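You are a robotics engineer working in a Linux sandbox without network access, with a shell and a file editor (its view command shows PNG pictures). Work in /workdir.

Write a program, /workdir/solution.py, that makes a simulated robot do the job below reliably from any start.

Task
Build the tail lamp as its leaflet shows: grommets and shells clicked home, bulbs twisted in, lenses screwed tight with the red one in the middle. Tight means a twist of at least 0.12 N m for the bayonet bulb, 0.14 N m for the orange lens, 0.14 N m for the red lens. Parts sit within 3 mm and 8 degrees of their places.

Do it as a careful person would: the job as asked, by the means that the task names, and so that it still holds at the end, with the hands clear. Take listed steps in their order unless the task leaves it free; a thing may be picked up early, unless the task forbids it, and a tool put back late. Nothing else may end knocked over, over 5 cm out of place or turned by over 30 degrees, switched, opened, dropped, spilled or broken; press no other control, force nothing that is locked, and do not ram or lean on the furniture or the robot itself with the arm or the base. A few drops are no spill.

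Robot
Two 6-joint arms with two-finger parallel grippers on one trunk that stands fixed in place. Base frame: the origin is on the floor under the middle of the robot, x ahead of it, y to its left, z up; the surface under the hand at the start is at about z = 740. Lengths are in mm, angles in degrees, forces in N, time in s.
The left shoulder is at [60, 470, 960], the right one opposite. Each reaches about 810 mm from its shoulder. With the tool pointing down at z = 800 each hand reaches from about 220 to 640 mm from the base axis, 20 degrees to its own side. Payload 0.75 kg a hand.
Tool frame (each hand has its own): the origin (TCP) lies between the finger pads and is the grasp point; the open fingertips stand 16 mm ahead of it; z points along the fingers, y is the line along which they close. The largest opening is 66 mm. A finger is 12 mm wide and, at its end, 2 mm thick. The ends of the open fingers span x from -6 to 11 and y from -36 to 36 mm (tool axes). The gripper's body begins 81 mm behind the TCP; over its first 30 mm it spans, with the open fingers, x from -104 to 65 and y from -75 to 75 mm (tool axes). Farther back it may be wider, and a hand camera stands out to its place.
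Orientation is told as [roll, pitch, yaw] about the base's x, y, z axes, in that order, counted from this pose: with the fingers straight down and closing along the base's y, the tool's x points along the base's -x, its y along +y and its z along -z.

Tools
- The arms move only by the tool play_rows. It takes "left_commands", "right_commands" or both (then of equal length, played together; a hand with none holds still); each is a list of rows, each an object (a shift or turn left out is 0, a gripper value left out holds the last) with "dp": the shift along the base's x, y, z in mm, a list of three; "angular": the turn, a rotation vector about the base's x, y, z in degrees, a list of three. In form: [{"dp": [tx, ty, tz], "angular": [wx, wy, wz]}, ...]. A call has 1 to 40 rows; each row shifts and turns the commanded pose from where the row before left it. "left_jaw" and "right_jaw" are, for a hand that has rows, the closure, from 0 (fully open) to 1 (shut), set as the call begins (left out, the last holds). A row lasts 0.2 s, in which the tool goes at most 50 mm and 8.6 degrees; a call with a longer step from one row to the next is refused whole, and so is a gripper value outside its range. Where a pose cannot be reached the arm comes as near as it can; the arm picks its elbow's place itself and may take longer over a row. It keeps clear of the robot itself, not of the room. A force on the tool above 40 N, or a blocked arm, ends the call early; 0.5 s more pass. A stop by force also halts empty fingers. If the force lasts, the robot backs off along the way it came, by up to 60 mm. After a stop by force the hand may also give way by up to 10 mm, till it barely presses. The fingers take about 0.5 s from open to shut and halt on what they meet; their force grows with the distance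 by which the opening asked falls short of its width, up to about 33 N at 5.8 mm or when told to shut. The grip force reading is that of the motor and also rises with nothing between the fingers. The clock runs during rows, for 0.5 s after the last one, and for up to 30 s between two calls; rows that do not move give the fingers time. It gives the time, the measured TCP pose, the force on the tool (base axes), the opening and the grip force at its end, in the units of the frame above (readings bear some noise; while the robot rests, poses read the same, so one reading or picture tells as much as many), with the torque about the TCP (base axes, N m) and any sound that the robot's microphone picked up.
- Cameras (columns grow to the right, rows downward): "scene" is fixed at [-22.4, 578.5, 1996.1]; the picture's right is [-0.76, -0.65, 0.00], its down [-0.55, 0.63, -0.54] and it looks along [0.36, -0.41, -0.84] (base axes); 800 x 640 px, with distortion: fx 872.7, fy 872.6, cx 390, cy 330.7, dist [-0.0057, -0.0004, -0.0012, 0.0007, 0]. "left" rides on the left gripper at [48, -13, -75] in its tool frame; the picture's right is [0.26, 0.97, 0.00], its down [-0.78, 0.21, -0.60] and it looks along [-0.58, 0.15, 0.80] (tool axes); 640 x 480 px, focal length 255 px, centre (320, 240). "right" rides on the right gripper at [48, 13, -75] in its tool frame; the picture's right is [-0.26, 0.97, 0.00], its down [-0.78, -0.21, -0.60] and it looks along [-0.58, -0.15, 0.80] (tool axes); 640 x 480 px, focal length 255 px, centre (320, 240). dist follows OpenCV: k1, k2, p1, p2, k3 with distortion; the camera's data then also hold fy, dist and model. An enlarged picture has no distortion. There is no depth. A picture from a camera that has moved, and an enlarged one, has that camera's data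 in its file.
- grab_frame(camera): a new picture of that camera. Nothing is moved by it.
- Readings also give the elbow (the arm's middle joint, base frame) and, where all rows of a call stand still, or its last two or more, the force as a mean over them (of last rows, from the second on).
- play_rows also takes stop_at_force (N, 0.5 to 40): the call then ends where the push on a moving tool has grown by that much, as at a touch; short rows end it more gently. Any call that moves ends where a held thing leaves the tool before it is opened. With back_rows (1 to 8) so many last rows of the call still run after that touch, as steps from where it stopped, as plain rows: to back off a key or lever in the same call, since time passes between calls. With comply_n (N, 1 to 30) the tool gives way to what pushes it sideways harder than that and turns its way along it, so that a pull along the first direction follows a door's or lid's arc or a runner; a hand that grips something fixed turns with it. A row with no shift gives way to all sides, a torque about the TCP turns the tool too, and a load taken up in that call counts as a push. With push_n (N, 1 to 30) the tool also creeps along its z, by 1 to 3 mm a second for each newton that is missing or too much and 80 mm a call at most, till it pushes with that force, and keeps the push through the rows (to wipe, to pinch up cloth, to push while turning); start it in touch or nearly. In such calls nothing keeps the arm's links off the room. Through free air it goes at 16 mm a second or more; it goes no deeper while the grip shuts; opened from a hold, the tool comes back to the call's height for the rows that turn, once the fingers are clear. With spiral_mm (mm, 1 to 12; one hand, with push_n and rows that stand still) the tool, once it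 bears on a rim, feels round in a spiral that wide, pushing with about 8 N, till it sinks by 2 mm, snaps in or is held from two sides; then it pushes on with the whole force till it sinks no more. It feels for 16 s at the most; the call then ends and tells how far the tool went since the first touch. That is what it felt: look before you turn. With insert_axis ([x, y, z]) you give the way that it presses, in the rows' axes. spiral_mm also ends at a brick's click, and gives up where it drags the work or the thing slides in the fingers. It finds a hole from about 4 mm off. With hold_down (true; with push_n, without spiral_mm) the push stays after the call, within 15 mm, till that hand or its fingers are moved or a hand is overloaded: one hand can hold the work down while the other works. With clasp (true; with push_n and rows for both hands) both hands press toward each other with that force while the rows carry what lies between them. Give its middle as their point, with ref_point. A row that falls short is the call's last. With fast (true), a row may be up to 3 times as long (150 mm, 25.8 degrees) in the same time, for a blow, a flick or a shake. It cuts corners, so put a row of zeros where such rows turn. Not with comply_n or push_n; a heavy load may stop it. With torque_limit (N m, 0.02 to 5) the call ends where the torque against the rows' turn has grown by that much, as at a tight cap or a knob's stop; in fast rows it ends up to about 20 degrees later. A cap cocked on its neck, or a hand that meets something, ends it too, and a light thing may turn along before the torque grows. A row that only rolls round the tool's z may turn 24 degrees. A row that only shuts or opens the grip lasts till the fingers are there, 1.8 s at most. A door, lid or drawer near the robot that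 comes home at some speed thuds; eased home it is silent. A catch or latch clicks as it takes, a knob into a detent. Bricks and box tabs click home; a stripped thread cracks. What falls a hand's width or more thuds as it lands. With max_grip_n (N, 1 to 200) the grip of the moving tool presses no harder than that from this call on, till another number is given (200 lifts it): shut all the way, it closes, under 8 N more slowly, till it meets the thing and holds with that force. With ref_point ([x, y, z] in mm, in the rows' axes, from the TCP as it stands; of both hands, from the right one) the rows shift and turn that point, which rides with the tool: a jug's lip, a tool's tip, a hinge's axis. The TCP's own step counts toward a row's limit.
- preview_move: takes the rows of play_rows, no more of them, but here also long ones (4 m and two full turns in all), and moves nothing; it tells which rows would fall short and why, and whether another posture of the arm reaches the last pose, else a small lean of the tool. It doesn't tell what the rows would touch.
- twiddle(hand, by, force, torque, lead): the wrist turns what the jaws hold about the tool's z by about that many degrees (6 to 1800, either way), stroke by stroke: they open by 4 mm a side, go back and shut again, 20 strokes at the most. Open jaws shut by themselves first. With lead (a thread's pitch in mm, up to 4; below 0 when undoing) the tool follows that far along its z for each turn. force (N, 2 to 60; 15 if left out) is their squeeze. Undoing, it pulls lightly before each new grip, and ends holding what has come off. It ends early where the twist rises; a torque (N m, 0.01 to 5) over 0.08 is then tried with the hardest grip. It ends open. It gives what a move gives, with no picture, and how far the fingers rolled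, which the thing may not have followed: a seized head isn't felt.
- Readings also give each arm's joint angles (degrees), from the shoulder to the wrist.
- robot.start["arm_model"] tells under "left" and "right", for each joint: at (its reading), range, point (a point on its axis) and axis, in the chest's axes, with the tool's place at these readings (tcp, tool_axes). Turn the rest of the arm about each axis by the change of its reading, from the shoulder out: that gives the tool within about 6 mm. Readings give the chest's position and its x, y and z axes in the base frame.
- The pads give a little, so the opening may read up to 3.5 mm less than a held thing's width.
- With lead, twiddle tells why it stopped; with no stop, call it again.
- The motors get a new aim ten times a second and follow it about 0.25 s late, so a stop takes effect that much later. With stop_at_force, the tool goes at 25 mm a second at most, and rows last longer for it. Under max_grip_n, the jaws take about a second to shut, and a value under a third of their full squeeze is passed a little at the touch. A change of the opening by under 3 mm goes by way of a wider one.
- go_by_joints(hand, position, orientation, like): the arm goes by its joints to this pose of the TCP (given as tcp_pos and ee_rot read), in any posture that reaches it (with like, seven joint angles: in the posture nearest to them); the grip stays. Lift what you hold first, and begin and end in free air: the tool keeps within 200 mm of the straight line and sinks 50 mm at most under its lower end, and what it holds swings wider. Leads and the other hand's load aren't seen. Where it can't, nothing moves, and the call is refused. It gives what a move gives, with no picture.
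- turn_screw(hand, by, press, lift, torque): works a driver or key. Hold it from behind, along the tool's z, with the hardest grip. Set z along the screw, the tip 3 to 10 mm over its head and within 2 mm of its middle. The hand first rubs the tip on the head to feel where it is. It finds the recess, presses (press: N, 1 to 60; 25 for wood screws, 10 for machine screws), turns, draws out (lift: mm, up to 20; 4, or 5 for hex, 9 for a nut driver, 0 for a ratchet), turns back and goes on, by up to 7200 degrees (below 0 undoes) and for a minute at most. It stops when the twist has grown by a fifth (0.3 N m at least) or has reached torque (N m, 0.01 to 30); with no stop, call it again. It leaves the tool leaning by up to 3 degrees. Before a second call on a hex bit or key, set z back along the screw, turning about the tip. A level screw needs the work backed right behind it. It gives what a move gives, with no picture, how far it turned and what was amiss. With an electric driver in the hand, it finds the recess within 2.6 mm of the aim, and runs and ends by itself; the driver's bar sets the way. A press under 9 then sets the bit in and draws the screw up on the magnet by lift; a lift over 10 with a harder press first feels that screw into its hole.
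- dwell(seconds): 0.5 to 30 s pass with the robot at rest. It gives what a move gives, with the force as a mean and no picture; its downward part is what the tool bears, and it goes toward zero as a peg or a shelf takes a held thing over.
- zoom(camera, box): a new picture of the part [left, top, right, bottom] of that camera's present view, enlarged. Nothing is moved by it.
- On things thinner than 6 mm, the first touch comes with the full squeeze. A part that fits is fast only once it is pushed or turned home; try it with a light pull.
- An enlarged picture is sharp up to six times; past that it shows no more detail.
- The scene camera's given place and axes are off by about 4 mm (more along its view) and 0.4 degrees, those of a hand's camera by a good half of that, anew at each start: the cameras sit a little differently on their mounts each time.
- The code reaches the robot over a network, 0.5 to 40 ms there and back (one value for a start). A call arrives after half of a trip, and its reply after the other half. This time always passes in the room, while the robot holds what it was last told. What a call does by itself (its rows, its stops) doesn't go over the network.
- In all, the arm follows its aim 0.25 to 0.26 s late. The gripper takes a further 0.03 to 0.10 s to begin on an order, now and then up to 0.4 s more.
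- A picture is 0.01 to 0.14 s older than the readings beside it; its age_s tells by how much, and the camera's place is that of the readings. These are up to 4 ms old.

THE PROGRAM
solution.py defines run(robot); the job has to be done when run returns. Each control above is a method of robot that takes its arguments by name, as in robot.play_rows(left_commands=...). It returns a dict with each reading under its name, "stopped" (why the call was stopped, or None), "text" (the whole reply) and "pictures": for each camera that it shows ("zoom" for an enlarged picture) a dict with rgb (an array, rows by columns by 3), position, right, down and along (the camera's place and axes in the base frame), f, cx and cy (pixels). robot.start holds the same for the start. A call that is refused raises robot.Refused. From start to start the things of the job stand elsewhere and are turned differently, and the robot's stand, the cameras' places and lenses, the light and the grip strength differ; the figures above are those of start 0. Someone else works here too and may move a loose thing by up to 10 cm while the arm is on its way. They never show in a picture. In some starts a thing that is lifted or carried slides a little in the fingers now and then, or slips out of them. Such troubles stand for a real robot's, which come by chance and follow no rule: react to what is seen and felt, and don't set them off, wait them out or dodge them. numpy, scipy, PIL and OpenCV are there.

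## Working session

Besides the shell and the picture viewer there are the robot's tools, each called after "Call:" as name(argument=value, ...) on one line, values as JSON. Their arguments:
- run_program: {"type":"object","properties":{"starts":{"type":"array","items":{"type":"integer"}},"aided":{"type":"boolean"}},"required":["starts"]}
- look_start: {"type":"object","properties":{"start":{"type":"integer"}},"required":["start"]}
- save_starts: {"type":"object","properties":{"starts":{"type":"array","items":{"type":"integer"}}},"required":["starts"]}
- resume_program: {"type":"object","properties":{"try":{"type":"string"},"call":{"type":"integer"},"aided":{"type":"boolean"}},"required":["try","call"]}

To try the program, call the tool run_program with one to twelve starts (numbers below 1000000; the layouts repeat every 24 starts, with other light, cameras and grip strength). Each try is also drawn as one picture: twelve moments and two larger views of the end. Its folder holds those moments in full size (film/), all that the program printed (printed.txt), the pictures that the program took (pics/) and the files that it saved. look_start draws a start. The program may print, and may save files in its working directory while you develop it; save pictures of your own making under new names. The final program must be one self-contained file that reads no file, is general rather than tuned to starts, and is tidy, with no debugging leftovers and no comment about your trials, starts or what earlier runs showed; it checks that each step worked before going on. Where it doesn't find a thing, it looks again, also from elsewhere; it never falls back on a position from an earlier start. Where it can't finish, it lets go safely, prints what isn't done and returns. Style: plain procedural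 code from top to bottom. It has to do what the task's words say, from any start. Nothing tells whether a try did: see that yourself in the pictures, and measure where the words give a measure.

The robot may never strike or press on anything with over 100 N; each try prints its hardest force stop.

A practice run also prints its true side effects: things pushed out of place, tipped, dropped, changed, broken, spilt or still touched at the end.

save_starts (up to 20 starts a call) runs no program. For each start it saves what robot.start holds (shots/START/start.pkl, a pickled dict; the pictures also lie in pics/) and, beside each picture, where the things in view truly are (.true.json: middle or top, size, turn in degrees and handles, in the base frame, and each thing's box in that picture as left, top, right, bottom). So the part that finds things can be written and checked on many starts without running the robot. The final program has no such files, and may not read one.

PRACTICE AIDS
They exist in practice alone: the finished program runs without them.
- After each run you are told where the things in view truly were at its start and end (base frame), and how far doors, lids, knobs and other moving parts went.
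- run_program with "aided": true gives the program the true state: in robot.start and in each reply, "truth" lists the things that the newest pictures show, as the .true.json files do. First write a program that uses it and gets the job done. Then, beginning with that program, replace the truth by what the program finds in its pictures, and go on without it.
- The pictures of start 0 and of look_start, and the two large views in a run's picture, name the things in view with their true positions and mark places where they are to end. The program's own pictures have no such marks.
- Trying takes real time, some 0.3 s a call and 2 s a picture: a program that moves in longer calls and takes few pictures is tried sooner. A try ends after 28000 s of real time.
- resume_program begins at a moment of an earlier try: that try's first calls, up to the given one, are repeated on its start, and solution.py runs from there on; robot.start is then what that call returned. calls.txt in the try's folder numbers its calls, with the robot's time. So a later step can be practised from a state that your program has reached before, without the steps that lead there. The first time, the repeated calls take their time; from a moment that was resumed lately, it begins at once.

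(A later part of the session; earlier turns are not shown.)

```bash
cd /workdir && sed -n 420,870p solution.py
```

```text
    d = eye[:2] - centre[:2]
    out = []
    for side in (-1, 1):
        angle = np.arctan2(d[1], d[0]) + side * np.arccos(min(radius / np.linalg.norm(d), 1))
        normal = np.array([np.cos(angle), np.sin(angle), 0])
        out.append(line(np.r_[centre[:2], low] + radius * normal, np.r_[centre[:2], high] + radius * normal,
                        normal, sign, count))
    return np.vstack(out)


def hidden(points, eye, tubes, boxes=()):
    """Which points lie behind upright tubes (x, y, inner and outer radius, bottom, top) or boxes."""
    ray = eye - points
    ray[abs(ray) < 1e-9] = 1e-9
    clear = 0.3 / np.linalg.norm(ray, axis=1)
    out = np.zeros(len(points), bool)
    for x, y, inner, outer, bottom, top in tubes:
        a, b = (bottom + 0.05 - points[:, 2]) / ray[:, 2], (top - 0.05 - points[:, 2]) / ray[:, 2]
        enter, leave = np.maximum(np.minimum(a, b), clear), np.minimum(np.maximum(a, b), 1)
        off = points[:, :2] - [x, y]
        nearest = np.clip(-(off * ray[:, :2]).sum(1) / (ray[:, :2] ** 2).sum(1), enter, leave)
        r0, r1, r2 = (np.linalg.norm(off + t[:, None] * ray[:, :2], axis=1) for t in (nearest, enter, leave))
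        out |= (leave > enter) & (r0 < outer - 0.05) & (np.maximum(r1, r2) > inner + 0.05)
    for low, high in boxes:
        a, b = (np.array(low) + 0.05 - points) / ray, (np.array(high) - 0.05 - points) / ray
        out |= np.maximum(np.minimum(a, b).max(1), clear) < np.minimum(np.maximum(a, b).min(1), 1)
    return out


def projected(view, samples, pose):
    """Pixels and picture normals of the samples, and which of them are in sight."""
    points = samples[:, :3] @ pose[1].T + pose[0]
    at = pixels(view, points)
    way = pixels(view, points + 0.05 * samples[:, 3:6] @ pose[1].T) - at
    normal = np.c_[way[:, 1], -way[:, 0]] / (np.linalg.norm(way, axis=1)[:, None] + 1e-12)
    outward = pixels(view, points + 0.05 * samples[:, 6:9] @ pose[1].T) - at
    normal *= np.sign((outward * normal).sum(1) + 1e-12)[:, None]
    size = np.array(view.mask.shape[::-1])
    inside = np.clip(at, 0, size - 1).astype(int)
    sight = (points[:, 2] > 5) & (at > 3).all(1) & (at < size - 4).all(1) & ~view.mask[inside[:, 1], inside[:, 0]]
    return at, normal, sight


def find_edges(view, at, normal, sign, reach):
    """The offset along each normal to the most likely edge, and its weight."""
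    steps = np.arange(-reach - 1, reach + 1.01, 0.5)
    across = np.c_[-normal[:, 1], normal[:, 0]][:, None]
    spots = (at[:, None] + steps[None, :, None] * normal[:, None]).astype(np.float32)
    profile = sum(cv2.remap(view.image, (spots + k * across).astype(np.float32), None, cv2.INTER_LINEAR,
                            borderMode=cv2.BORDER_REPLICATE) for k in (-1, 0, 1)) / 3
    change = (profile[:, 2:] - profile[:, :-2]) / (2 * np.sqrt(profile.mean((1, 2), keepdims=True) + 4))
    slope = np.where(sign[:, None] == 0, np.sqrt((change ** 2).mean(2)), change.mean(2) * sign[:, None])
    steps = steps[1:-1]
    peak = (slope[:, 1:-1] >= slope[:, 2:]) & (slope[:, 1:-1] > slope[:, :-2])
    score = peak * np.minimum(slope[:, 1:-1], 1) * np.exp(-0.85 * (steps[1:-1] / reach) ** 2)
    best, row = score.argmax(1) + 1, np.arange(len(at))
    a, b, c = slope[row, best - 1], slope[row, best], slope[row, best + 1]
    offset = steps[best] + np.clip(0.25 * (a - c) / np.minimum(a - 2 * b + c, -1e-6), -0.5, 0.5)
    return offset, (score.max(1) > 0.08) * np.clip(b / 0.6, 0, 1)


def fit(view, model, pose_of, mean, spread, reaches, start=None):
    """Fits parameters with a Gaussian prior to the edges; gives them, their spread and the share found."""
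    x, prior = (mean if start is None else start).copy(), np.linalg.inv(spread)
    for reach in reaches:
        pose = pose_of(x)
        samples = model(-pose[1].T @ pose[0])
        at, normal, sight = projected(view, samples, pose)
        if sight.sum() < 12:
            return mean, spread, 0.0
        samples, at, normal = samples[sight], at[sight], normal[sight]
        offset, weight = find_edges(view, at, normal, samples[:, 9], reach)

        def shift(v):
            place, axes = pose_of(v)
            return (pixels(view, samples[:, :3] @ axes.T + place) * normal).sum(1)

        slope, step, miss = jacobian(shift, x), np.zeros(len(x)), offset
        for scale in (reach / 2, reach / 3, reach / 4):
            trust = weight / (1 + (miss / scale) ** 2) / (reach / 2) ** 2
            information = prior + slope.T @ (slope * trust[:, None])
            step = np.linalg.solve(information, slope.T @ (trust * offset) + prior @ (mean - x))
            miss = offset - slope @ step
        x += step
    return x, np.linalg.inv(information), float(np.mean((weight > 0.2) & (abs(miss) < reach / 2)))


# ---------------------------------------------------------------- calibrating

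def finger_model(w, view):
    camera = w.arm[view.hand].mount[0]
    out = []
    for side in (-1, 1):
        near, far, root, outer, ridge = (np.array([x, side * (view.gap / 2 + y), z]) for x, y, z in (
            (8.43, -0.24, 15.66), (-1.14, -0.24, 15.66), (-21.84, 5.47, -42), (8.43, 2.2, 15.66), (17.64, 22, -30)))
        out.append(line(outer + 0.04 * (ridge - outer), ridge, [0, side, 0], 1, 20))
        if view.gap / 2 - side * camera[1] > 12:
            out.append(line(0.8 * near + 0.2 * far, 0.2 * near + 0.8 * far, UP, 1, 8))
            out.append(line(far + 0.04 * (root - far), root, [-1, 0, 0.3], 1, 20))
    return np.vstack(out)


def gradient_field(view, blur):
    """Brightness gradients, with strong and weak edges counting about alike."""
    grey = cv2.GaussianBlur(np.sqrt(view.image.mean(2) + 4), (0, 0), blur)
    field = np.dstack([cv2.Sobel(grey, -1, 1, 0), cv2.Sobel(grey, -1, 0, 1)]) / 8
    return field / (np.linalg.norm(field, axis=2, keepdims=True) + 0.25) * ~view.mask[..., None]


def search_camera(w, view, samples):
    """The best estimate among places of the camera on a grid round the present one."""
    place, axes = seen_from(mount_pose(w, w.estimate, view.hand), np.zeros(3), np.eye(3))
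    shifts = np.mgrid[-7:7.1:0.7, -7:7.1:0.7, -8:8.1].reshape(3, -1).T
    normal = projected(view, samples, (place, axes))[1]
    at = pixels(view, (place - shifts @ axes.T)[:, None] + samples[:, :3] @ axes.T)
    score = (cv2.remap(gradient_field(view, 1.5), at.astype(np.float32), None, cv2.INTER_LINEAR) * normal).sum(2).mean(1)
    estimate = w.estimate.copy()
    estimate[ARM[view.hand]][9:12] += shifts[(score - 0.001 * (shifts ** 2).sum(1)).argmax()]
    return estimate


def calibrate_camera(w, view, search=False):
    """Learns from the fingers' outlines how the camera sits on the hand; tells whether they were found."""
    bare = SimpleNamespace(**{**vars(view), "mask": np.zeros_like(view.mask)})
    samples = finger_model(w, view)
    estimate, spread, found = fit(bare, lambda eye: samples,
                                  lambda x: seen_from(mount_pose(w, x, view.hand), np.zeros(3), np.eye(3)),
                                  w.estimate, w.spread, (3, 3, 2, 2), search_camera(w, bare, samples) if search else None)
    if found > 0.75:
        w.estimate, w.spread = estimate, spread
        view.mask = finger_mask(w, view)
    return found > 0.75


def plate_model(eye, built=()):
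    """The plate's edges in its own frame, less those behind the tubes in built."""
    out, tubes, boxes = [], list(built), [([-34.9, -155, -3.3], [34.9, 155, 0])]
    for s in (-1, 1):
        z = -3.3 * (s * eye[0] > 35)
        out.append(line([s * 34.87, -155, z], [s * 34.87, 155, z], [s, 0, 0], 1, 70))
        z = -3.3 * (s * eye[1] > 155)
        out.append(line([-35, s * 154.95, z], [35, s * 154.95, z], [0, s, 0], 1, 20))
        out.append(circle([0, s * 136, 0], 6.37, 0, 16))
        for y in (-41, 41):
            out.append(line([s * 30, y - 6, 3], [s * 30, y + 6, 3], [-s, 0, 0], -1, 8))
            out += [line([s * 31, y + k * 7, 3], [s * 46, y + k * 7, 3], [0, k, 0], -1, 8)
                    for k in (-1, 1) if k * (eye[1] - y) < 7]
            boxes.append(([s * 38.5 - 8.5, y - 6.7, -20], [s * 38.5 + 8.5, y + 6.7, 2.7]))
    for y in SOCKETS:
        centre = np.array([0, y, 0.0])
        flange = circle([0, y, 3.72], 12.5, -1, 36)
        out += [circle([0, y, 8.34], 22.06, 1), flanks(centre, 2.03, 14, 22, 0, eye),
                flange[flange[:, 6:9] @ (eye - centre) < 0.1 * np.linalg.norm(eye - centre)]]
        tubes += [(0, y, 22.06, 24.6, 0, 8.34), (0, y, -1, 12.5, 0, 3.72), (0, y, -1, 6.2, 0, 12),
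                  (0, y, -1, 1.8, 0, 26)]
    samples = np.vstack(out)
    return samples[~hidden(samples[:, :3], eye, tubes, boxes)]


def search_plate(w, view, field, yaws, span):
    """The best estimate among plate poses on a grid round the present one."""
    camera, plate = camera_pose(w, w.estimate, view), w.estimate[PLATE]
    grid = np.stack(np.meshgrid(*[np.arange(-span, span + 1, 3.0)] * 2, [0.0]), -1).reshape(-1, 3)
    best, estimate = -np.inf, w.estimate.copy()
    for yaw in plate[3] + yaws:
        pose = seen_from(camera, plate[:3], rz(yaw))
        samples = plate_model(-pose[1].T @ pose[0])
        samples = samples[samples[:, 9] != 0][::2]
        normal = projected(view, samples, pose)[1] * samples[:, 9:]
        at = pixels(view, (grid @ camera[1])[:, None] + (samples[:, :3] @ pose[1].T + pose[0]))
        score = (cv2.remap(field, at.astype(np.float32), None, cv2.INTER_LINEAR) * normal).sum((1, 2))
        if score.max() > best:
            best, estimate[PLATE] = score.max(), np.r_[plate[:3] + grid[score.argmax()], yaw]
    return estimate


def sight_plate(w, view, reaches, start=None):
    """Improves the estimate of the arm and the plate by one picture; gives the share of edges found."""
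    size, plate, held = len(w.estimate), w.estimate[PLATE], w.arm[view.hand].held
    cover = w.built + ([thing(held.kind, tip_place(w, view.hand, held.tip))] if held else [])
    built = [tube_round(thing(part.kind, (part.place - plate[:3]) @ rz(plate[3])), 1) for part in cover]

    def pose_of(x):
        place, axes = camera_pose(w, x, view)
        camera = place + x[size:size + 3], turned(x[size + 3:]) @ axes
        return seen_from(camera, x[PLATE][:3], rz(x[PLATE][3]))

    spread = np.diag(np.r_[np.zeros(size), [0.2] * 3, [0.12] * 3] ** 2)
    spread[:size, :size] = w.spread
    spread[ARM[view.hand], ARM[view.hand]] += np.diag(ARM_DRIFT) ** 2
    x, spread, found = fit(view, lambda eye: plate_model(eye, built), pose_of, np.r_[w.estimate, np.zeros(6)],
                           spread, reaches, None if start is None else np.r_[start, np.zeros(6)])
    if found > 0.55:
        w.estimate, w.spread = x[:size], spread[:size, :size]
    return found


def find_plate(w, hand):
    """Looks from one place after another till the hand's camera has made out the fingers and the plate."""
    side = -SIDE[hand]
    for x, y, z, swing in ((430, 70, 930, 30), (400, 20, 950, 0), (470, 120, 950, 50), (380, 130, 990, 10)):
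        point = np.array([x, side * y, z], float)
        carry(w, hand, point, bearing(hand, point) + side * swing, 20, **jaw(hand, OPENING))
        view = look(w, hand)
        if calibrate_camera(w, view, search=True):
            span = 120 if w.spread[PLATE, PLATE][0, 0] > 900 else 36
            start = search_plate(w, view, gradient_field(view, 2.0), np.arange(-12, 13, 3.0), span)
            if sight_plate(w, view, (10, 8, 8, 5, 5, 3, 3, 2), start) > 0.55:
                return
    raise Trouble("the base plate was not found")


def calibrate(w, hand):
    """Shows the plate to one hand's camera from several sides."""
    side = -SIDE[hand]
    find_plate(w, hand)
    for x, y, z, swing, tilt, gap in ((-15, 90, 75, 60, 0, 54), (-15, 110, 55, -55, 0, 60), (0, -60, 60, 0, 35, 66),
                                      (-10, 20, 50, 30, 25, 54)):
        point = on_plate(w, x, side * y, z)
        carry(w, hand, point, bearing(hand, point) + side * swing, tilt, level=835, **jaw(hand, gap))
        view = look(w, hand)
        calibrate_camera(w, view)
        sight_plate(w, view, (12, 8, 8, 5, 3, 2, 2))


def park(w, hand):
    point = np.array([300.0, -SIDE[hand] * 420, 930.0])
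    carry(w, hand, point, bearing(hand, point), 0, level=880)


def call_on(w, hand):
    """Clears the way for this hand."""
    if w.working != hand:
        park(w, w.working)
    w.working = hand


# ---------------------------------------------------------------- the parts
# Heights count from a part's underside, and those on the plate from the plate's top.
#   width: the opening read when it is held; grip: where it is pinched; stands: where its underside lies at first
#   entry: where it first meets what guides it; free: where it may be let go; seat: where it ends
#   bodies: convex outlines as (radius, height) corners; rings: edges on top; tubes: what hides other edges
#   sunk: how much of it is hidden at its seat; vague: by what share its outline may seem too wide or narrow
#   toppled: by how much it leans once it has fallen over, and how high the middle of its underside then lies
#   colour: bounds of its brightness, log(red / green) and log(green / blue), all against the table's grey

GROMMET = SimpleNamespace(
    name="grommet", radius=11, height=16, width=20.6, grip=11.5, stands=(750,), entry=0, free=-2.5, seat=-4,
    bodies=[[(11, 4.3), (11, 14), (8.8, 16)]], rings=[(3, 16, 1), (8.8, 16, 0), (11, 14, 0)],
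    tubes=[(-1, 10.8, 4.3, 13.9), (-1, 8.6, 13, 15.9)],
    sunk=4.5, vague=0.01, count=2, toppled=(50, 5), colour=[(0, 0.6), (-0.15, 0.15), (-0.2, 0.2)])
SPRING = SimpleNamespace(
    name="spring", radius=8.7, height=14, width=15.7, grip=8, stands=(748,), entry=12, free=6, seat=3.8,
    bodies=[[(8.55, 0.8), (8.55, 13.2)]], rings=[(7, 13.25, 0)], tubes=[],
    sunk=0, vague=0.04, count=3, toppled=(90, 8.5), colour=[(0.2, 1.2), (-0.1, 0.25), (-0.1, 0.45)])
DISC = SimpleNamespace(
    name="rivet disc", radius=13, height=6, width=24.4, grip=2.5, stands=(756, 748), entry=26, free=21, seat=17.8,
    bodies=[[(12.4, 0), (12.9, 0.6), (12.9, 5.2), (12.1, 6)]], rings=[(2.5, 6, 0)], tubes=[],
    sunk=0, vague=0.005, count=3, toppled=None, colour=[(0.1, 1.1), (0.08, 0.6), (-0.1, 0.45)])
SHELL = SimpleNamespace(
    name="shell", radius=15.5, height=39, width=30, grip=21, stands=(748,), entry=24, free=2, seat=0,
    bodies=[[(15.55, 0), (15.55, 25.8), (14.3, 26.9)], [(10.05, 27), (10.05, 38), (9.5, 38.8)]],
    rings=[(15.55, 25.8, 0), (8.65, 38.8, 0)], tubes=[(-1, 9.6, 27, 38), (-1, 15.1, 0, 25.5)],
    sunk=3, vague=0.005, count=3, toppled=(90, 15.5), colour=[(0.2, 1.4), (-0.12, 0.2), (-0.12, 0.3)])
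REFLECTOR = SimpleNamespace(
    name="reflector", radius=21.5, height=14, width=41.3, grip=10, stands=(TABLE,), entry=39, free=37, seat=27,
    bodies=[[(21.55, 0), (21.55, 13.75)]], rings=[(21.55, 13.75, -1), (20.3, 13.75, 1), (10.65, 1.5, 0)],
    tubes=[(20.5, 21.3, 0, 13.5)],
    sunk=0, vague=0.005, count=3, toppled=None, colour=[(0.35, 1.6), (-0.1, 0.1), (-0.15, 0.15)])
BULB = SimpleNamespace(
    name="bulb", radius=9.5, height=37, width=17.2, grip=26, stands=(744,), entry=39, free=32, seat=25,
    bodies=[[(7.5, 0), (7.5, 17.1)], [(7.5, 17.1), (9.5, 22.8), (9.45, 28.8), (6.4, 34.4), (2, 36.9)]], rings=[],
    tubes=[(-1, 7.2, 0, 16.8)],
    sunk=15, vague=0.015, count=3, toppled=(85, 7.5), colour=[(0.65, 1.5), (-0.08, 0.16), (-0.1, 0.35)])
ORANGE_LENS = SimpleNamespace(
    name="orange lens", radius=28.5, height=68, width=55.6, grip=44, stands=(TABLE,), entry=8.5, free=5.5, seat=4,
    bodies=[[(28, 0), (28, 53), (26.3, 58.4), (22.6, 63.4), (17.2, 66.3), (9, 67.8)]], rings=[], tubes=[],
    sunk=4, vague=0.005, count=2, toppled=(90, 28), colour=[(0.3, 1.1), (0.35, 1.0), (0.6, 4)])
RED_LENS = SimpleNamespace(**{**vars(ORANGE_LENS), "name": "red lens", "count": 1,
                              "colour": [(0.15, 0.9), (0.9, 4), (-0.8, 0.4)]})
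PEDESTAL = SimpleNamespace(radius=9, height=6, grip=0)
LENSES = (ORANGE_LENS, RED_LENS)
KINDS = {"left": (SHELL, DISC, SPRING), "right": (ORANGE_LENS, RED_LENS, REFLECTOR, GROMMET, BULB)}
ALL_KINDS = (ORANGE_LENS, RED_LENS, REFLECTOR, SHELL, DISC, GROMMET, BULB, SPRING)


def thing(kind, place, toward=0.0, lean=0.0):
    """A part with the middle of its underside at place, and its top leaning toward some heading."""
    return SimpleNamespace(kind=kind, place=np.array(place, float), toward=toward, lean=lean, merit=2.0)


def axes_of(part):
    return rz(part.toward) @ ry(part.lean)


def along(part, height):
    """The point of a part's axis so far from its underside."""
    return part.place + height * axes_of(part)[:, 2]


def middle_of(part):
    return along(part, part.kind.height / 2)


def top_of(part):
    """The height of a part's highest point."""
    return along(part, part.kind.height)[2] + part.kind.radius * np.sin(np.radians(part.lean))


def moved(part, change):
    """The part once its middle has shifted (x, y, z) and it has swung and leant further by change."""
    out = thing(part.kind, part.place, part.toward + change[3], part.lean + change[4])
    out.place += middle_of(part) + change[:3] - middle_of(out)
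    return out


def leaning(part, lean, rise):
    """The part leaning by so much towards each side in turn, its middle over the same spot and its underside risen."""
    lift = rise + part.kind.height / 2 * (np.cos(np.radians(lean)) - 1)
    return [moved(part, [0, 0, lift, toward, lean]) for toward in range(0, 360, 15)]


def crowded(part, others):
    return any(apart(middle_of(part), middle_of(other)) < part.kind.radius + other.kind.radius - 3 for other in others)


def slant_of(kind):
    """By how much a part may lean when it is let go, and still tip onto its underside."""
    return min(55 * kind.radius / kind.height, 24)


def tube_round(part, margin):
    return (*part.place[:2], -1, part.kind.radius + margin, part.place[2], part.place[2] + part.kind.height + margin)


def without(parts, part):
    return [other for other in parts if other is not part]


def outline(profile, eye, count=56):
    """Samples along the silhouette of a convex turned body with these (radius, height) corners."""
    angle = np.arange(48) * np.pi / 24
    points = np.vstack([np.c_[r * np.cos(angle), r * np.sin(angle), z + 0 * angle] for r, z in profile])
    ray = points.mean(0) - eye
    axes = np.linalg.svd(ray[None])[2]
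    flat = (points - eye) @ axes[1:].T / ((points - eye) @ ray)[:, None] * (ray @ ray)
    order = cv2.convexHull(flat.astype(np.float32), returnPoints=False)[:, 0]
    order = np.r_[order, order[0]]
    length = np.r_[0, np.cumsum(np.linalg.norm(np.diff(flat[order], axis=0), axis=1) + 1e-9)]
    at = (np.arange(count) + 0.5) / count * length[-1]
    place = np.array([np.interp(at, length, column) for column in points[order].T]).T
    direction = np.diff(points[order], axis=0)[np.searchsorted(length, at) - 1]
    direction /= np.linalg.norm(direction, axis=1)[:, None] + 1e-9
    normal = np.cross(direction, place - eye)
    normal *= (np.sign((normal * (place - points.mean(0))).sum(1)) / (np.linalg.norm(normal, axis=1) + 1e-9))[:, None]
    return np.c_[place, direction, normal, np.zeros(count)]


def part_model(kind, eye, sunk=0):
    """The edges of an upright part, in a frame at the middle of its underside, less those in a hole so deep."""
    samples = [outline(body, eye) for body in kind.bodies]
    samples += [circle([0, 0, z], r, sign, int(16 + 1.5 * r)) for r, z, sign in kind.rings]
    samples = np.vstack(samples)
    return samples[~hidden(samples[:, :3], eye, [(0, 0, *tube) for tube in kind.tubes]) & (samples[:, 2] > sunk - 0.01)]


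# ---------------------------------------------------------------- planning

def hand_shape(gap):
    """Points on the fingers and the gripper's body, in tool axes from the pinch."""
    share = np.linspace(0, 1, 10)[:, None, None]
    finger = np.vstack([(share * np.array(hull)[first] + (1 - share) * np.array(hull)[second]).reshape(-1, 3)
                        for hull in FINGER_HULLS for first, second in [np.triu_indices(len(hull), 1)]])
    finger = np.unique(finger.round(), axis=0) + [0, gap / 2, 0]
    body = np.mgrid[-104:66:13, -75:76:15, -81:-112:-30].reshape(3, -1).T
    camera = np.mgrid[36:61:12, -26:27:13, -70:-69].reshape(3, -1).T
    return np.vstack([finger, finger * [1, -1, 1], body, camera]) - PAD


def over_plate(w, points, margin):
    plate = w.estimate[PLATE]
    return (abs((points - plate[:3]) @ rz(plate[3]))[..., :2] < [35 + margin, 155 + margin]).all(-1)


def clearance(w, shape, point, axes):
    """The least room between the hand, pinching at point, and what stands round it."""
    points = point + shape @ axes.T
    least = (points[:, 2] - np.where(over_plate(w, points, 20), PLATE_TOP + 8, TABLE + 15))[shape[:, 2] < -60].min()
    if not over_plate(w, point, 0):
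        beside = over_plate(w, points, 0) & (points[:, 2] < PLATE_TOP + 3)
        least = -5 if beside.any() else least
    for other in w.loose + w.built + w.holders:
        pinch = along(other, other.kind.grip)
        if 8 < apart(pinch, point) < 190:
            aside = np.linalg.norm(points[:, :2] - pinch[:2], axis=1) - other.kind.radius
            least = min(least, np.maximum(aside, points[:, 2] - top_of(other)).min())
    return least


def open_gap(kind):
    return min(2 * kind.radius + 12, OPENING)


def best_heading(w, hand, kind, point, tilt, headings=None):
    """The merit and the heading of the best way to pinch a part at this point with this tilt."""
    shape, ahead = hand_shape(open_gap(kind)), bearing(hand, point)
    best = -np.inf, 0.0
    for swing in sorted(range(-90, 91, 10) if headings is None else around(np.array(headings) - ahead), key=abs):
        poses = [joints_for(w, hand, point + rise * UP, ahead + swing, tilt + more) for rise, more in ((0, 0), (0, -1), (45, -2))]
        ease = min(poses[0][4], 32) / 4 - 8 - max(poses[1][1] - 66, 0) - abs(swing) / 25
        if all(within_reach(q) for q in poses) and 9 + ease > best[0]:
            room = clearance(w, shape, point, attitude(ahead + swing, tilt))
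            if room > 1.5:
                best = max(best, (min(2 * room - 8, 4 + room / 3, 9) + ease, ahead + swing))
    return best


def best_hold(w, hand, part, tilt, slant=0):
    """The merit, heading and tilt for taking a part so that it is upright, but for slant, when the hand has this tilt."""
    lean, point = max(part.lean - slant, 0), along(part, part.kind.grip)
    ways = [([part.toward], tilt - lean), ([part.toward + 180], tilt + lean)] if part.lean else [(None, tilt)]
    return max((*best_heading(w, hand, part.kind, point, first, headings), first) for headings, first in ways)


def plan_move(w, parts, goal, slant=0):
    """The best way for either hand to take one of the parts to goal, or None."""
    best = None
    for tilt in sorted(range(-52, 72, 3) if any(part.lean for part in parts) else range(2, 66, 3), key=abs):
        for hand in HANDS:
            cost = abs(tilt) / 5 + 0.5 * (hand != w.working)
            least = best.merit + cost if best else -np.inf
            at_goal = best_hold(w, hand, thing(parts[0].kind, goal), tilt)[0] if least < 9 else -np.inf
            for part in parts if at_goal > least else []:
                merit, heading, first = best_hold(w, hand, part, tilt, slant)
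                if min(merit, at_goal) > least:
                    least = min(merit, at_goal)
                    best = SimpleNamespace(merit=least - cost, hand=hand, part=part, heading=heading, tilt=first, goal=goal)
    return best


def free_spots(w, kind):
    """Bare spots of the table that both hands can reach."""
    spots = [np.array([x, y, TABLE]) for x in (370, 320) for y in (30, 80, -20, -70)]
    spots += [np.array([x, y, TABLE]) for x, y in ((520, -220), (570, -190), (530, -300), (590, -260), (590, -340))]
    return [spot for spot in spots if all(apart(spot, other.place) > kind.radius + other.kind.radius + 32 for other in w.loose)
            and all(apart(spot, holder.place) > kind.radius + 50 for holder in w.holders)]


def plan_fetch(w, kind, goal):
    """The next move that brings a part of this kind to goal: straight there, by way of a free spot,
    or by first setting aside what stands in the way."""
```

```bash
cd /workdir && sed -n 870,1230p solution.py
```

```text
    or by first setting aside what stands in the way."""
    parts = [part for part in w.loose if part.kind is kind]
    best = plan_move(w, parts, goal)
    if best:
        return best
    for slant in (0, slant_of(kind)):
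        for spot in free_spots(w, kind):
            relay = plan_move(w, [thing(kind, spot)], goal) and plan_move(w, parts, spot, slant)
            if relay:
                return relay
    for other in w.loose:
        cleared = SimpleNamespace(**{**vars(w), "loose": without(w.loose, other)})
        if other.kind is not kind and min(apart(other.place, part.place) for part in parts) < 160 \
                and any(plan_move(cleared, parts, place) for place in [goal] + free_spots(w, kind)[:1]):
            for spot in free_spots(w, other.kind):
                aside = apart(spot, other.place) > 100 and plan_move(w, [other], spot)
                if aside:
                    return aside
    return None


# ---------------------------------------------------------------- finding parts

WIDE = [100, 0, 540, 330]


def close_look(w, hand, point, radius):
    """An enlarged picture of a ball round point."""
    arm = w.arm[hand]
    place = seen_from(camera_pose(w, w.estimate, SimpleNamespace(hand=hand, q=arm.q)), point, np.eye(3))[0]
    half = np.array([4 / 3, 1]) * np.clip(radius * arm.f * np.linalg.norm(place) / place[2] ** 2, 42, 239)
    middle = np.clip(pixels(arm, place), half, [640, 480] - half)
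    return look(w, hand, [int(v) for v in np.r_[middle - half, middle + half]])


def edge_field(view, blur):
    """The direction of the edges as a doubled angle, so that light on dark counts like dark on light."""
    image = cv2.GaussianBlur(np.sqrt(view.image + 4), (0, 0), blur)
    gx, gy = cv2.Sobel(image, -1, 1, 0) / 8, cv2.Sobel(image, -1, 0, 1) / 8
    field = np.dstack([(gx * gx - gy * gy).sum(2), 2 * (gx * gy).sum(2)])
    field /= (gx * gx + gy * gy).sum(2, keepdims=True) + 0.026 / blur ** 2
    return cv2.GaussianBlur(field * ~view.mask[..., None], (0, 0), blur)


def match(view, field, samples, pose, shifts):
    """How well the edges follow the model at each of these shifts, given in the camera's axes."""
    normal = projected(view, samples, pose)[1]
    doubled = np.c_[normal[:, 0] ** 2 - normal[:, 1] ** 2, 2 * normal.prod(1)]
    at = pixels(view, shifts[:, None] + (samples[:, :3] @ pose[1].T + pose[0]))
    return (cv2.remap(field, at.astype(np.float32), None, cv2.INTER_LINEAR) * doubled).sum(2).mean(1)


def model_of(part):
    """The model of a part at its place; a bulb stands in a hole of its strip, and built parts sit in the plate."""
    kind, height = part.kind, part.place[2]
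    sunk = 0 if part.lean else kind.sunk * (height > 760) + 10 * (kind is BULB and abs(height - BULB.stands[0]) < 1)
    return lambda eye: part_model(kind, eye, sunk)


def colours_at(view, camera, points):
    at = pixels(view, (points[None] - camera[0]) @ camera[1]).astype(np.float32)
    return cv2.remap(view.image, at, None, cv2.INTER_LINEAR, borderMode=cv2.BORDER_REPLICATE)[0] + 1


def colour_at(view, camera, points):
    return np.median(colours_at(view, camera, points), axis=0)


def colour_fits(view, camera, part):
    kind, sample = part.kind, view.image[::6, ::6][~view.mask[::6, ::6]]
    grey = sample[(sample.min(1) > 0.62 * sample.max(1)) & (sample.max(1) > 55)]
    top = along(part, kind.height * (0.75 if kind.height > 30 else 0.6 if part.lean else 0.9))
    top = np.vstack([circle(top, kind.radius * share, 0, 16) for share in (0.45, 0.75)])
    colour = colour_at(view, camera, top[:, :3]) / (np.median(grey, axis=0) if len(grey) > 50 else 130)
    return all(low < value < high for value, (low, high) in zip([colour.mean(), *-np.diff(np.log(colour))], kind.colour))


def candidates(view, camera, field, shapes):
    """The places on the table where the edges best follow one of these parts, the best first."""
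    steps = np.arange(-15.2, 16, 1.6)
    shifts, out = grid(steps, steps, [0]), []
    for spot in grid(range(200, 860, 32), range(-560, 561, 32), [0]):
        place = seen_from(camera, spot + shapes[0].place, np.eye(3))[0]
        near = np.linalg.norm(place) < min(380, 1.7 * (camera[0][2] - TABLE))
        if near and place[2] > 40 and (abs(pixels(view, place) - [320, 240]) < [350, 270]).all():
            for shape in shapes:
                pose = seen_from(camera, spot + shape.place, axes_of(shape))
                score = match(view, field, model_of(shape)(-pose[1].T @ pose[0]), pose, shifts @ camera[1])
                out.append((score.max(), moved(shape, np.r_[spot + shifts[score.argmax()], 0, 0])))
    return [(score, part) for score, part in sorted(out, key=lambda pair: -pair[0]) if score > 0.36]


def plausible(w, view, camera, part, others):
    """Whether a loose part could be there, among the others, and has the colour that the picture shows there."""
    return not (over_plate(w, middle_of(part), part.kind.radius / 2) or crowded(part, others)
                or hidden(middle_of(part)[None], camera[0], [tube_round(other, 1) for other in others + w.built])[0]
                or not colour_fits(view, camera, part))


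def detect(w, view, kinds):
    """The upright loose parts of these kinds that the picture shows."""
    camera, field = camera_pose(w, w.estimate, view), edge_field(view, 0.8)
    parts = []
    for kind in kinds:
        for score, part in candidates(view, camera, field, [thing(kind, kind.stands[0] * UP)]):
            if plausible(w, view, camera, part, parts):
                part.place[:2], _, found = fit(view, model_of(part),
                                               lambda x: seen_from(camera, np.r_[x, part.place[2]], np.eye(3)),
                                               part.place[:2], np.eye(2) * 4, (3, 2, 2))
                part.merit = score + found
                if part.merit > 1.2 and found > 0.55:
                    parts.append(part)
    return parts


def postures(kind, spot):
    """A part over this spot of the table in all the ways it may rest there."""
    part = thing(kind, np.r_[spot[:2], TABLE])
    return [part] + (leaning(part, *kind.toppled) if kind.toppled else [])


def seek_stray(w, view, kind):
    """Adds a part of this kind that the picture shows upright or toppled on the table, if a close look bears it out."""
    camera, tried = camera_pose(w, w.estimate, view), []
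    for _, guess in candidates(view, camera, edge_field(view, 0.8 + kind.radius / 30), postures(kind, np.zeros(2))):
        ray = middle_of(guess) - camera[0]
        masked = over_plate(w, camera[0] + np.outer([1, (PLATE_TOP - camera[0][2]) / ray[2]], ray), 12).any()
        if len(tried) < 3 and not masked and plausible(w, view, camera, guess, w.loose + tried):
            tried.append(guess)
            part = locate(w, view.hand, postures(kind, middle_of(guess)))[0]
            if part.merit > 1.2:
                w.loose.append(part)
                return


def take_stock(w, view, kinds):
    """Brings the list of loose parts up to date with a picture."""
    seen = detect(w, view, kinds)
    for part in sorted(seen, key=lambda part: -part.merit):
        kind = part.kind
        if any(other.kind is kind and apart(part.place, other.place) < 9 for other in w.loose):
            continue
        unseen = [other for other in w.loose if other.kind is kind
                  and all(apart(other.place, shown.place) > 9 for shown in seen)]
        if missing(w, kind) > 0:
            w.loose.append(part)
        elif unseen and part.merit > 1.3:
            nearest = min(unseen, key=lambda other: apart(part.place, other.place))
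            if apart(part.place, nearest.place) < 125 or part.merit > nearest.merit:
                w.loose = without(w.loose, nearest) + [part]


def missing(w, kind):
    return kind.count - sum(part.kind is kind for part in w.loose + w.built)


def survey(w, hand, kinds, centre, stray=False):
    """Looks over this hand's side of the table, outward from centre, till all parts of these kinds are known."""
    call_on(w, hand)
    spots = [np.array([x, -SIDE[hand] * y]) for x in (290.0, 410.0, 540.0, 680.0) for y in (0, 120, 245, 370, 490)]
    for spot in sorted(spots, key=lambda spot: apart(spot, centre)):
        heading = bearing(hand, spot)
        for tilt in range(0, 45, 5):
            point = np.r_[spot, TABLE + 190] - rz(heading)[:, 0] * 190 * np.tan(np.radians(tilt + 12))
            if within_reach(joints_for(w, hand, point, heading, tilt)):
                carry(w, hand, point, heading, tilt, **jaw(hand, OPENING))
                view = look(w, hand, WIDE)
                take_stock(w, view, [kind for kind in ALL_KINDS if kind in KINDS[hand] or kind in kinds])
                if stray and missing(w, kinds[0]) > 0:
                    seek_stray(w, view, kinds[0])
                break
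        if all(missing(w, kind) <= 0 for kind in kinds):
            return


def settle(view, model, pose_of, spread, trials, shifts, cost):
    """Searches the trial parameters, with shifts of the first three, for the best match and fits from there."""
    still = np.zeros(len(spread))
    scale = view.f / pose_of(still)[0][2]
    field = edge_field(view, max(0.8, 0.3 * scale))
    axes = jacobian(lambda x: pose_of(x)[0], still)[:, :3]
    starts = []
    for trial in trials:
        pose = pose_of(trial)
        score = match(view, field, model(-pose[1].T @ pose[0]), pose, shifts @ axes.T)
        tried = trial + np.c_[shifts, np.zeros((len(shifts), len(spread) - 3))]
        score -= np.linalg.norm(tried * cost, axis=1)
        starts.append((score.max(), tried[score.argmax()]))
    best = -np.inf, still
    for _, start in sorted(starts, key=lambda pair: -pair[0])[:3]:
        x, _, found = fit(view, model, pose_of, start, np.diag(spread) ** 2,
                          [max(2, round(reach * scale)) for reach in (1.2, 0.9, 0.6, 0.5)])
        pose = pose_of(x)
        merit = found + match(view, field, model(-pose[1].T @ pose[0]), pose, np.zeros((1, 3)))[0] - np.linalg.norm(x * cost)
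        best = max(best, (merit, x), key=lambda pair: pair[0])
    return best


def grid(xs, ys, zs):
    return np.stack(np.meshgrid(xs, ys, zs), -1).reshape(-1, 3).astype(float)


def fitted(view, camera, part):
    """The part shifted, and if it leans also turned, to where the picture shows it; its merit tells how well."""
    steps, free = np.arange(-8.4, 8.5, 0.7), np.array([1, 1, 1, part.lean > 0, part.lean > 0])

    def pose_of(x):
        shifted = moved(part, x * free)
        return seen_from(camera, shifted.place, axes_of(shifted))

    merit, change = settle(view, model_of(part), pose_of, [3, 3, 2, 6, 3], [np.zeros(5)], grid(steps, steps, [0]), 0.004)
    seen = moved(part, change * free)
    seen.merit = merit
    return seen


def locate(w, hand, guesses):
    """The part as a close look shows it, going by the best of these guesses, and the picture."""
    kind = guesses[0].kind
    view = close_look(w, hand, middle_of(guesses[0]), np.hypot(kind.radius, kind.height / 2) + 10)
    camera = camera_pose(w, w.estimate, view)
    return max((fitted(view, camera, guess) for guess in guesses), key=lambda part: part.merit), view


def footing(w, view, part):
    """The height of what a part rests on, and the part's place on it along the line of sight."""
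    kind, place, camera = part.kind, part.place, camera_pose(w, w.estimate, view)
    ring = circle(place, kind.radius + 3, 0)[:, :3]
    red, _, blue = colour_at(view, camera, ring[~hidden(ring, camera[0], [tube_round(thing(kind, place), 1)])])
    if over_plate(w, place, 0):
        stands = [place[2]]
    elif part.lean:
        stands = [TABLE + kind.toppled[1]]
    else:
        stands = kind.stands if red > 1.35 * blue else [TABLE]
    stand = min(stands, key=lambda z: abs(z - place[2] - 2))
    ray = middle_of(part) - camera[0]
    return stand, place + ray * (np.clip(place[2], stand - 1.5, stand + 1.5) - place[2]) / ray[2]


def looks_empty(w, view, part):
    """Whether a spring's post shows no coils, or a bulb's socket the brown disc; their edges are much like the parts'."""
    camera = camera_pose(w, w.estimate, view)
    if part.kind is SPRING:
        coils = np.vstack([circle(along(part, z), 7.8, 0)[:, :3] for z in range(2, 14, 2)])
        low, high = (np.log(colours_at(view, camera, coils + rise * UP).mean(1) + 4) for rise in (0, 1.2))
        return np.percentile(abs(high - low), 70) < 0.15
    red, green, _ = colour_at(view, camera, circle(along(part, 12), 4, 0)[:, :3])
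    return part.kind is BULB and red > 1.19 * green


def in_tool(held, change=np.zeros(5)):
    """The held part's pose in tool axes, once it has slid (ahead, aside, up) and leant (ahead, aside) by change."""
    axes = turned([held.roll + change[4], 0, 0]) @ attitude(0, held.tilt + change[3]).T
    before = turned([held.roll, 0, 0]) @ attitude(0, held.tilt).T
    return held.tip + before @ (change[:3] + held.kind.grip * UP) - axes[:, 2] * held.kind.grip, axes


def sight_held(w, hand):
    """Measures how the held part sits in the fingers; gives how far its underside has shifted and how well it is seen."""
    held = w.arm[hand].held
    kind, mount = held.kind, mount_pose(w, w.estimate, hand)
    view = close_look(w, hand, tip_place(w, hand, held.tip + in_tool(held)[1][:, 2] * (kind.height / 2 - 3)),
                      np.hypot(kind.radius, kind.height / 2) + 10)

    def pose_of(x):
        place, axes = seen_from(mount, *in_tool(held, x))
        return place, axes * (1 + x[5])

    def model(eye):
        return part_model(kind, eye)

    rolls = (-4, -2, 0, 2, 4) if kind.height > 3 * kind.radius else (-2, 0, 2) if kind.height > 60 else (0,)
    lean = 2.0 if kind.vague < 0.02 else 0.05
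    merit, x = settle(view, model, pose_of, [0.8, 0.4, 0.6, lean, lean, kind.vague],
                      [np.array([0, 0, 0, 0, roll, 0]) for roll in rolls],
                      grid(np.arange(-2, 2.1, 0.5), [-0.4, 0, 0.4], [-1, 0, 1]), [0.01, 0.02, 0.02, 0.004, 0.004, 1])
    far_merit, far = settle(view, model, pose_of, [0.8, 0.4, 2, 2 * lean, lean, kind.vague],
                            [np.array([0, 0, 0, more, roll, 0]) for more in range(-24, 25, 4) for roll in rolls],
                            grid(np.arange(-5, 5.1, 0.7), [0], np.arange(-12, 5, 0.7)), [0.015, 0.02, 0.004, 0.004, 0.004, 1])
    if far_merit > merit + 0.15:
        merit, x = far_merit, far
    if merit < 0.8:
        return 0.0, merit
    before, held.tip = held.tip, in_tool(held, x)[0]
    held.tilt, held.roll = held.tilt + x[3], held.roll + x[4]
    return np.linalg.norm(held.tip - before), merit


# ---------------------------------------------------------------- handling parts

GRIP, LIGHT_GRIP, FULL_GRIP = 25, 9, 200


def level_over(w):
    """The height at which a thing clears all that stands about."""
    return max([815] + [top_of(part) + 18 for part in w.loose + w.built])


def leave(w, hand, top):
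    """Lifts the fingertips clear of something so high."""
    here = tip_place(w, hand)
    glide(w, hand, np.r_[here[:2], max(top + 22, here[2] + 5)], speed=10)


def let_go(w, hand, gap):
    slacken(w, hand, 3, **jaw(hand, gap))
    w.arm[hand].held = None


def holding(w, hand):
    arm = w.arm[hand]
    return arm.held is not None and arm.gap > arm.held.kind.width - 6


def still_holding(w, hand):
    if not holding(w, hand):
        raise Trouble("the %s slipped out of the fingers" % w.arm[hand].held.kind.name)


def hover(w, plan):
    """Brings the open hand over the part, drawn back so that its camera sees it."""
    hand, pinch = plan.hand, along(plan.part, plan.part.kind.grip)
    rise = max(top_of(plan.part) + 22, 810) - pinch[2]
    for tilt in np.arange(plan.tilt, plan.tilt - 31, -3):
        point = pinch + rise * UP - np.clip(rise * np.tan(np.radians(tilt)), -45, 45) * rz(plan.heading)[:, 0]
        if joints_for(w, hand, point, plan.heading, tilt)[4] > 14:
            break
    carry(w, hand, point, plan.heading, tilt, level=level_over(w) + 15, **jaw(hand, OPENING))


def lift(w, hand):
    """Lifts the part just taken, first drawing it out from under the plate's edge."""
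    held, plate = w.arm[hand].held, w.estimate[PLATE]
    here = tip_place(w, hand, held.tip)
    edge = on_plate(w, *np.clip(((here - plate[:3]) @ rz(plate[3]))[:2], [-35, -155], [35, 155]), 0)
    if 1 < apart(here, edge) < held.kind.radius + 4:
        here[:2] = edge[:2] + (here - edge)[:2] / apart(here, edge) * (held.kind.radius + 7)
        glide(w, hand, here + 3 * UP, held.tip, speed=3)
    glide(w, hand, here + 22 * UP, held.tip, speed=6)


def grasp(w, plan):
    """Takes the part of the plan; False if it, or what stands round it, is no longer as it was."""
    hand, kind, arm = plan.hand, plan.part.kind, w.arm[plan.hand]
    hover(w, plan)
    part, view = locate(w, hand, [plan.part])
    w.loose = without(w.loose, plan.part)
    if part.merit < 0.9:
        view = look(w, hand)
        take_stock(w, view, ALL_KINDS)
        if missing(w, kind) > 0:
            seek_stray(w, view, kind)
        return False
    stand, place = footing(w, view, part)
    part.place = np.r_[place[:2], stand]
    w.loose.append(part)
    point, heading = along(part, kind.grip) + place - part.place, plan.heading + part.toward - plan.part.toward
    if kind is DISC and stand < DISC.stands[0]:
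        point[2] += 1.8 + 3 * np.sin(np.radians(plan.tilt))
    take_stock(w, look(w, hand), KINDS["left" if place[1] > 0 else "right"])
```

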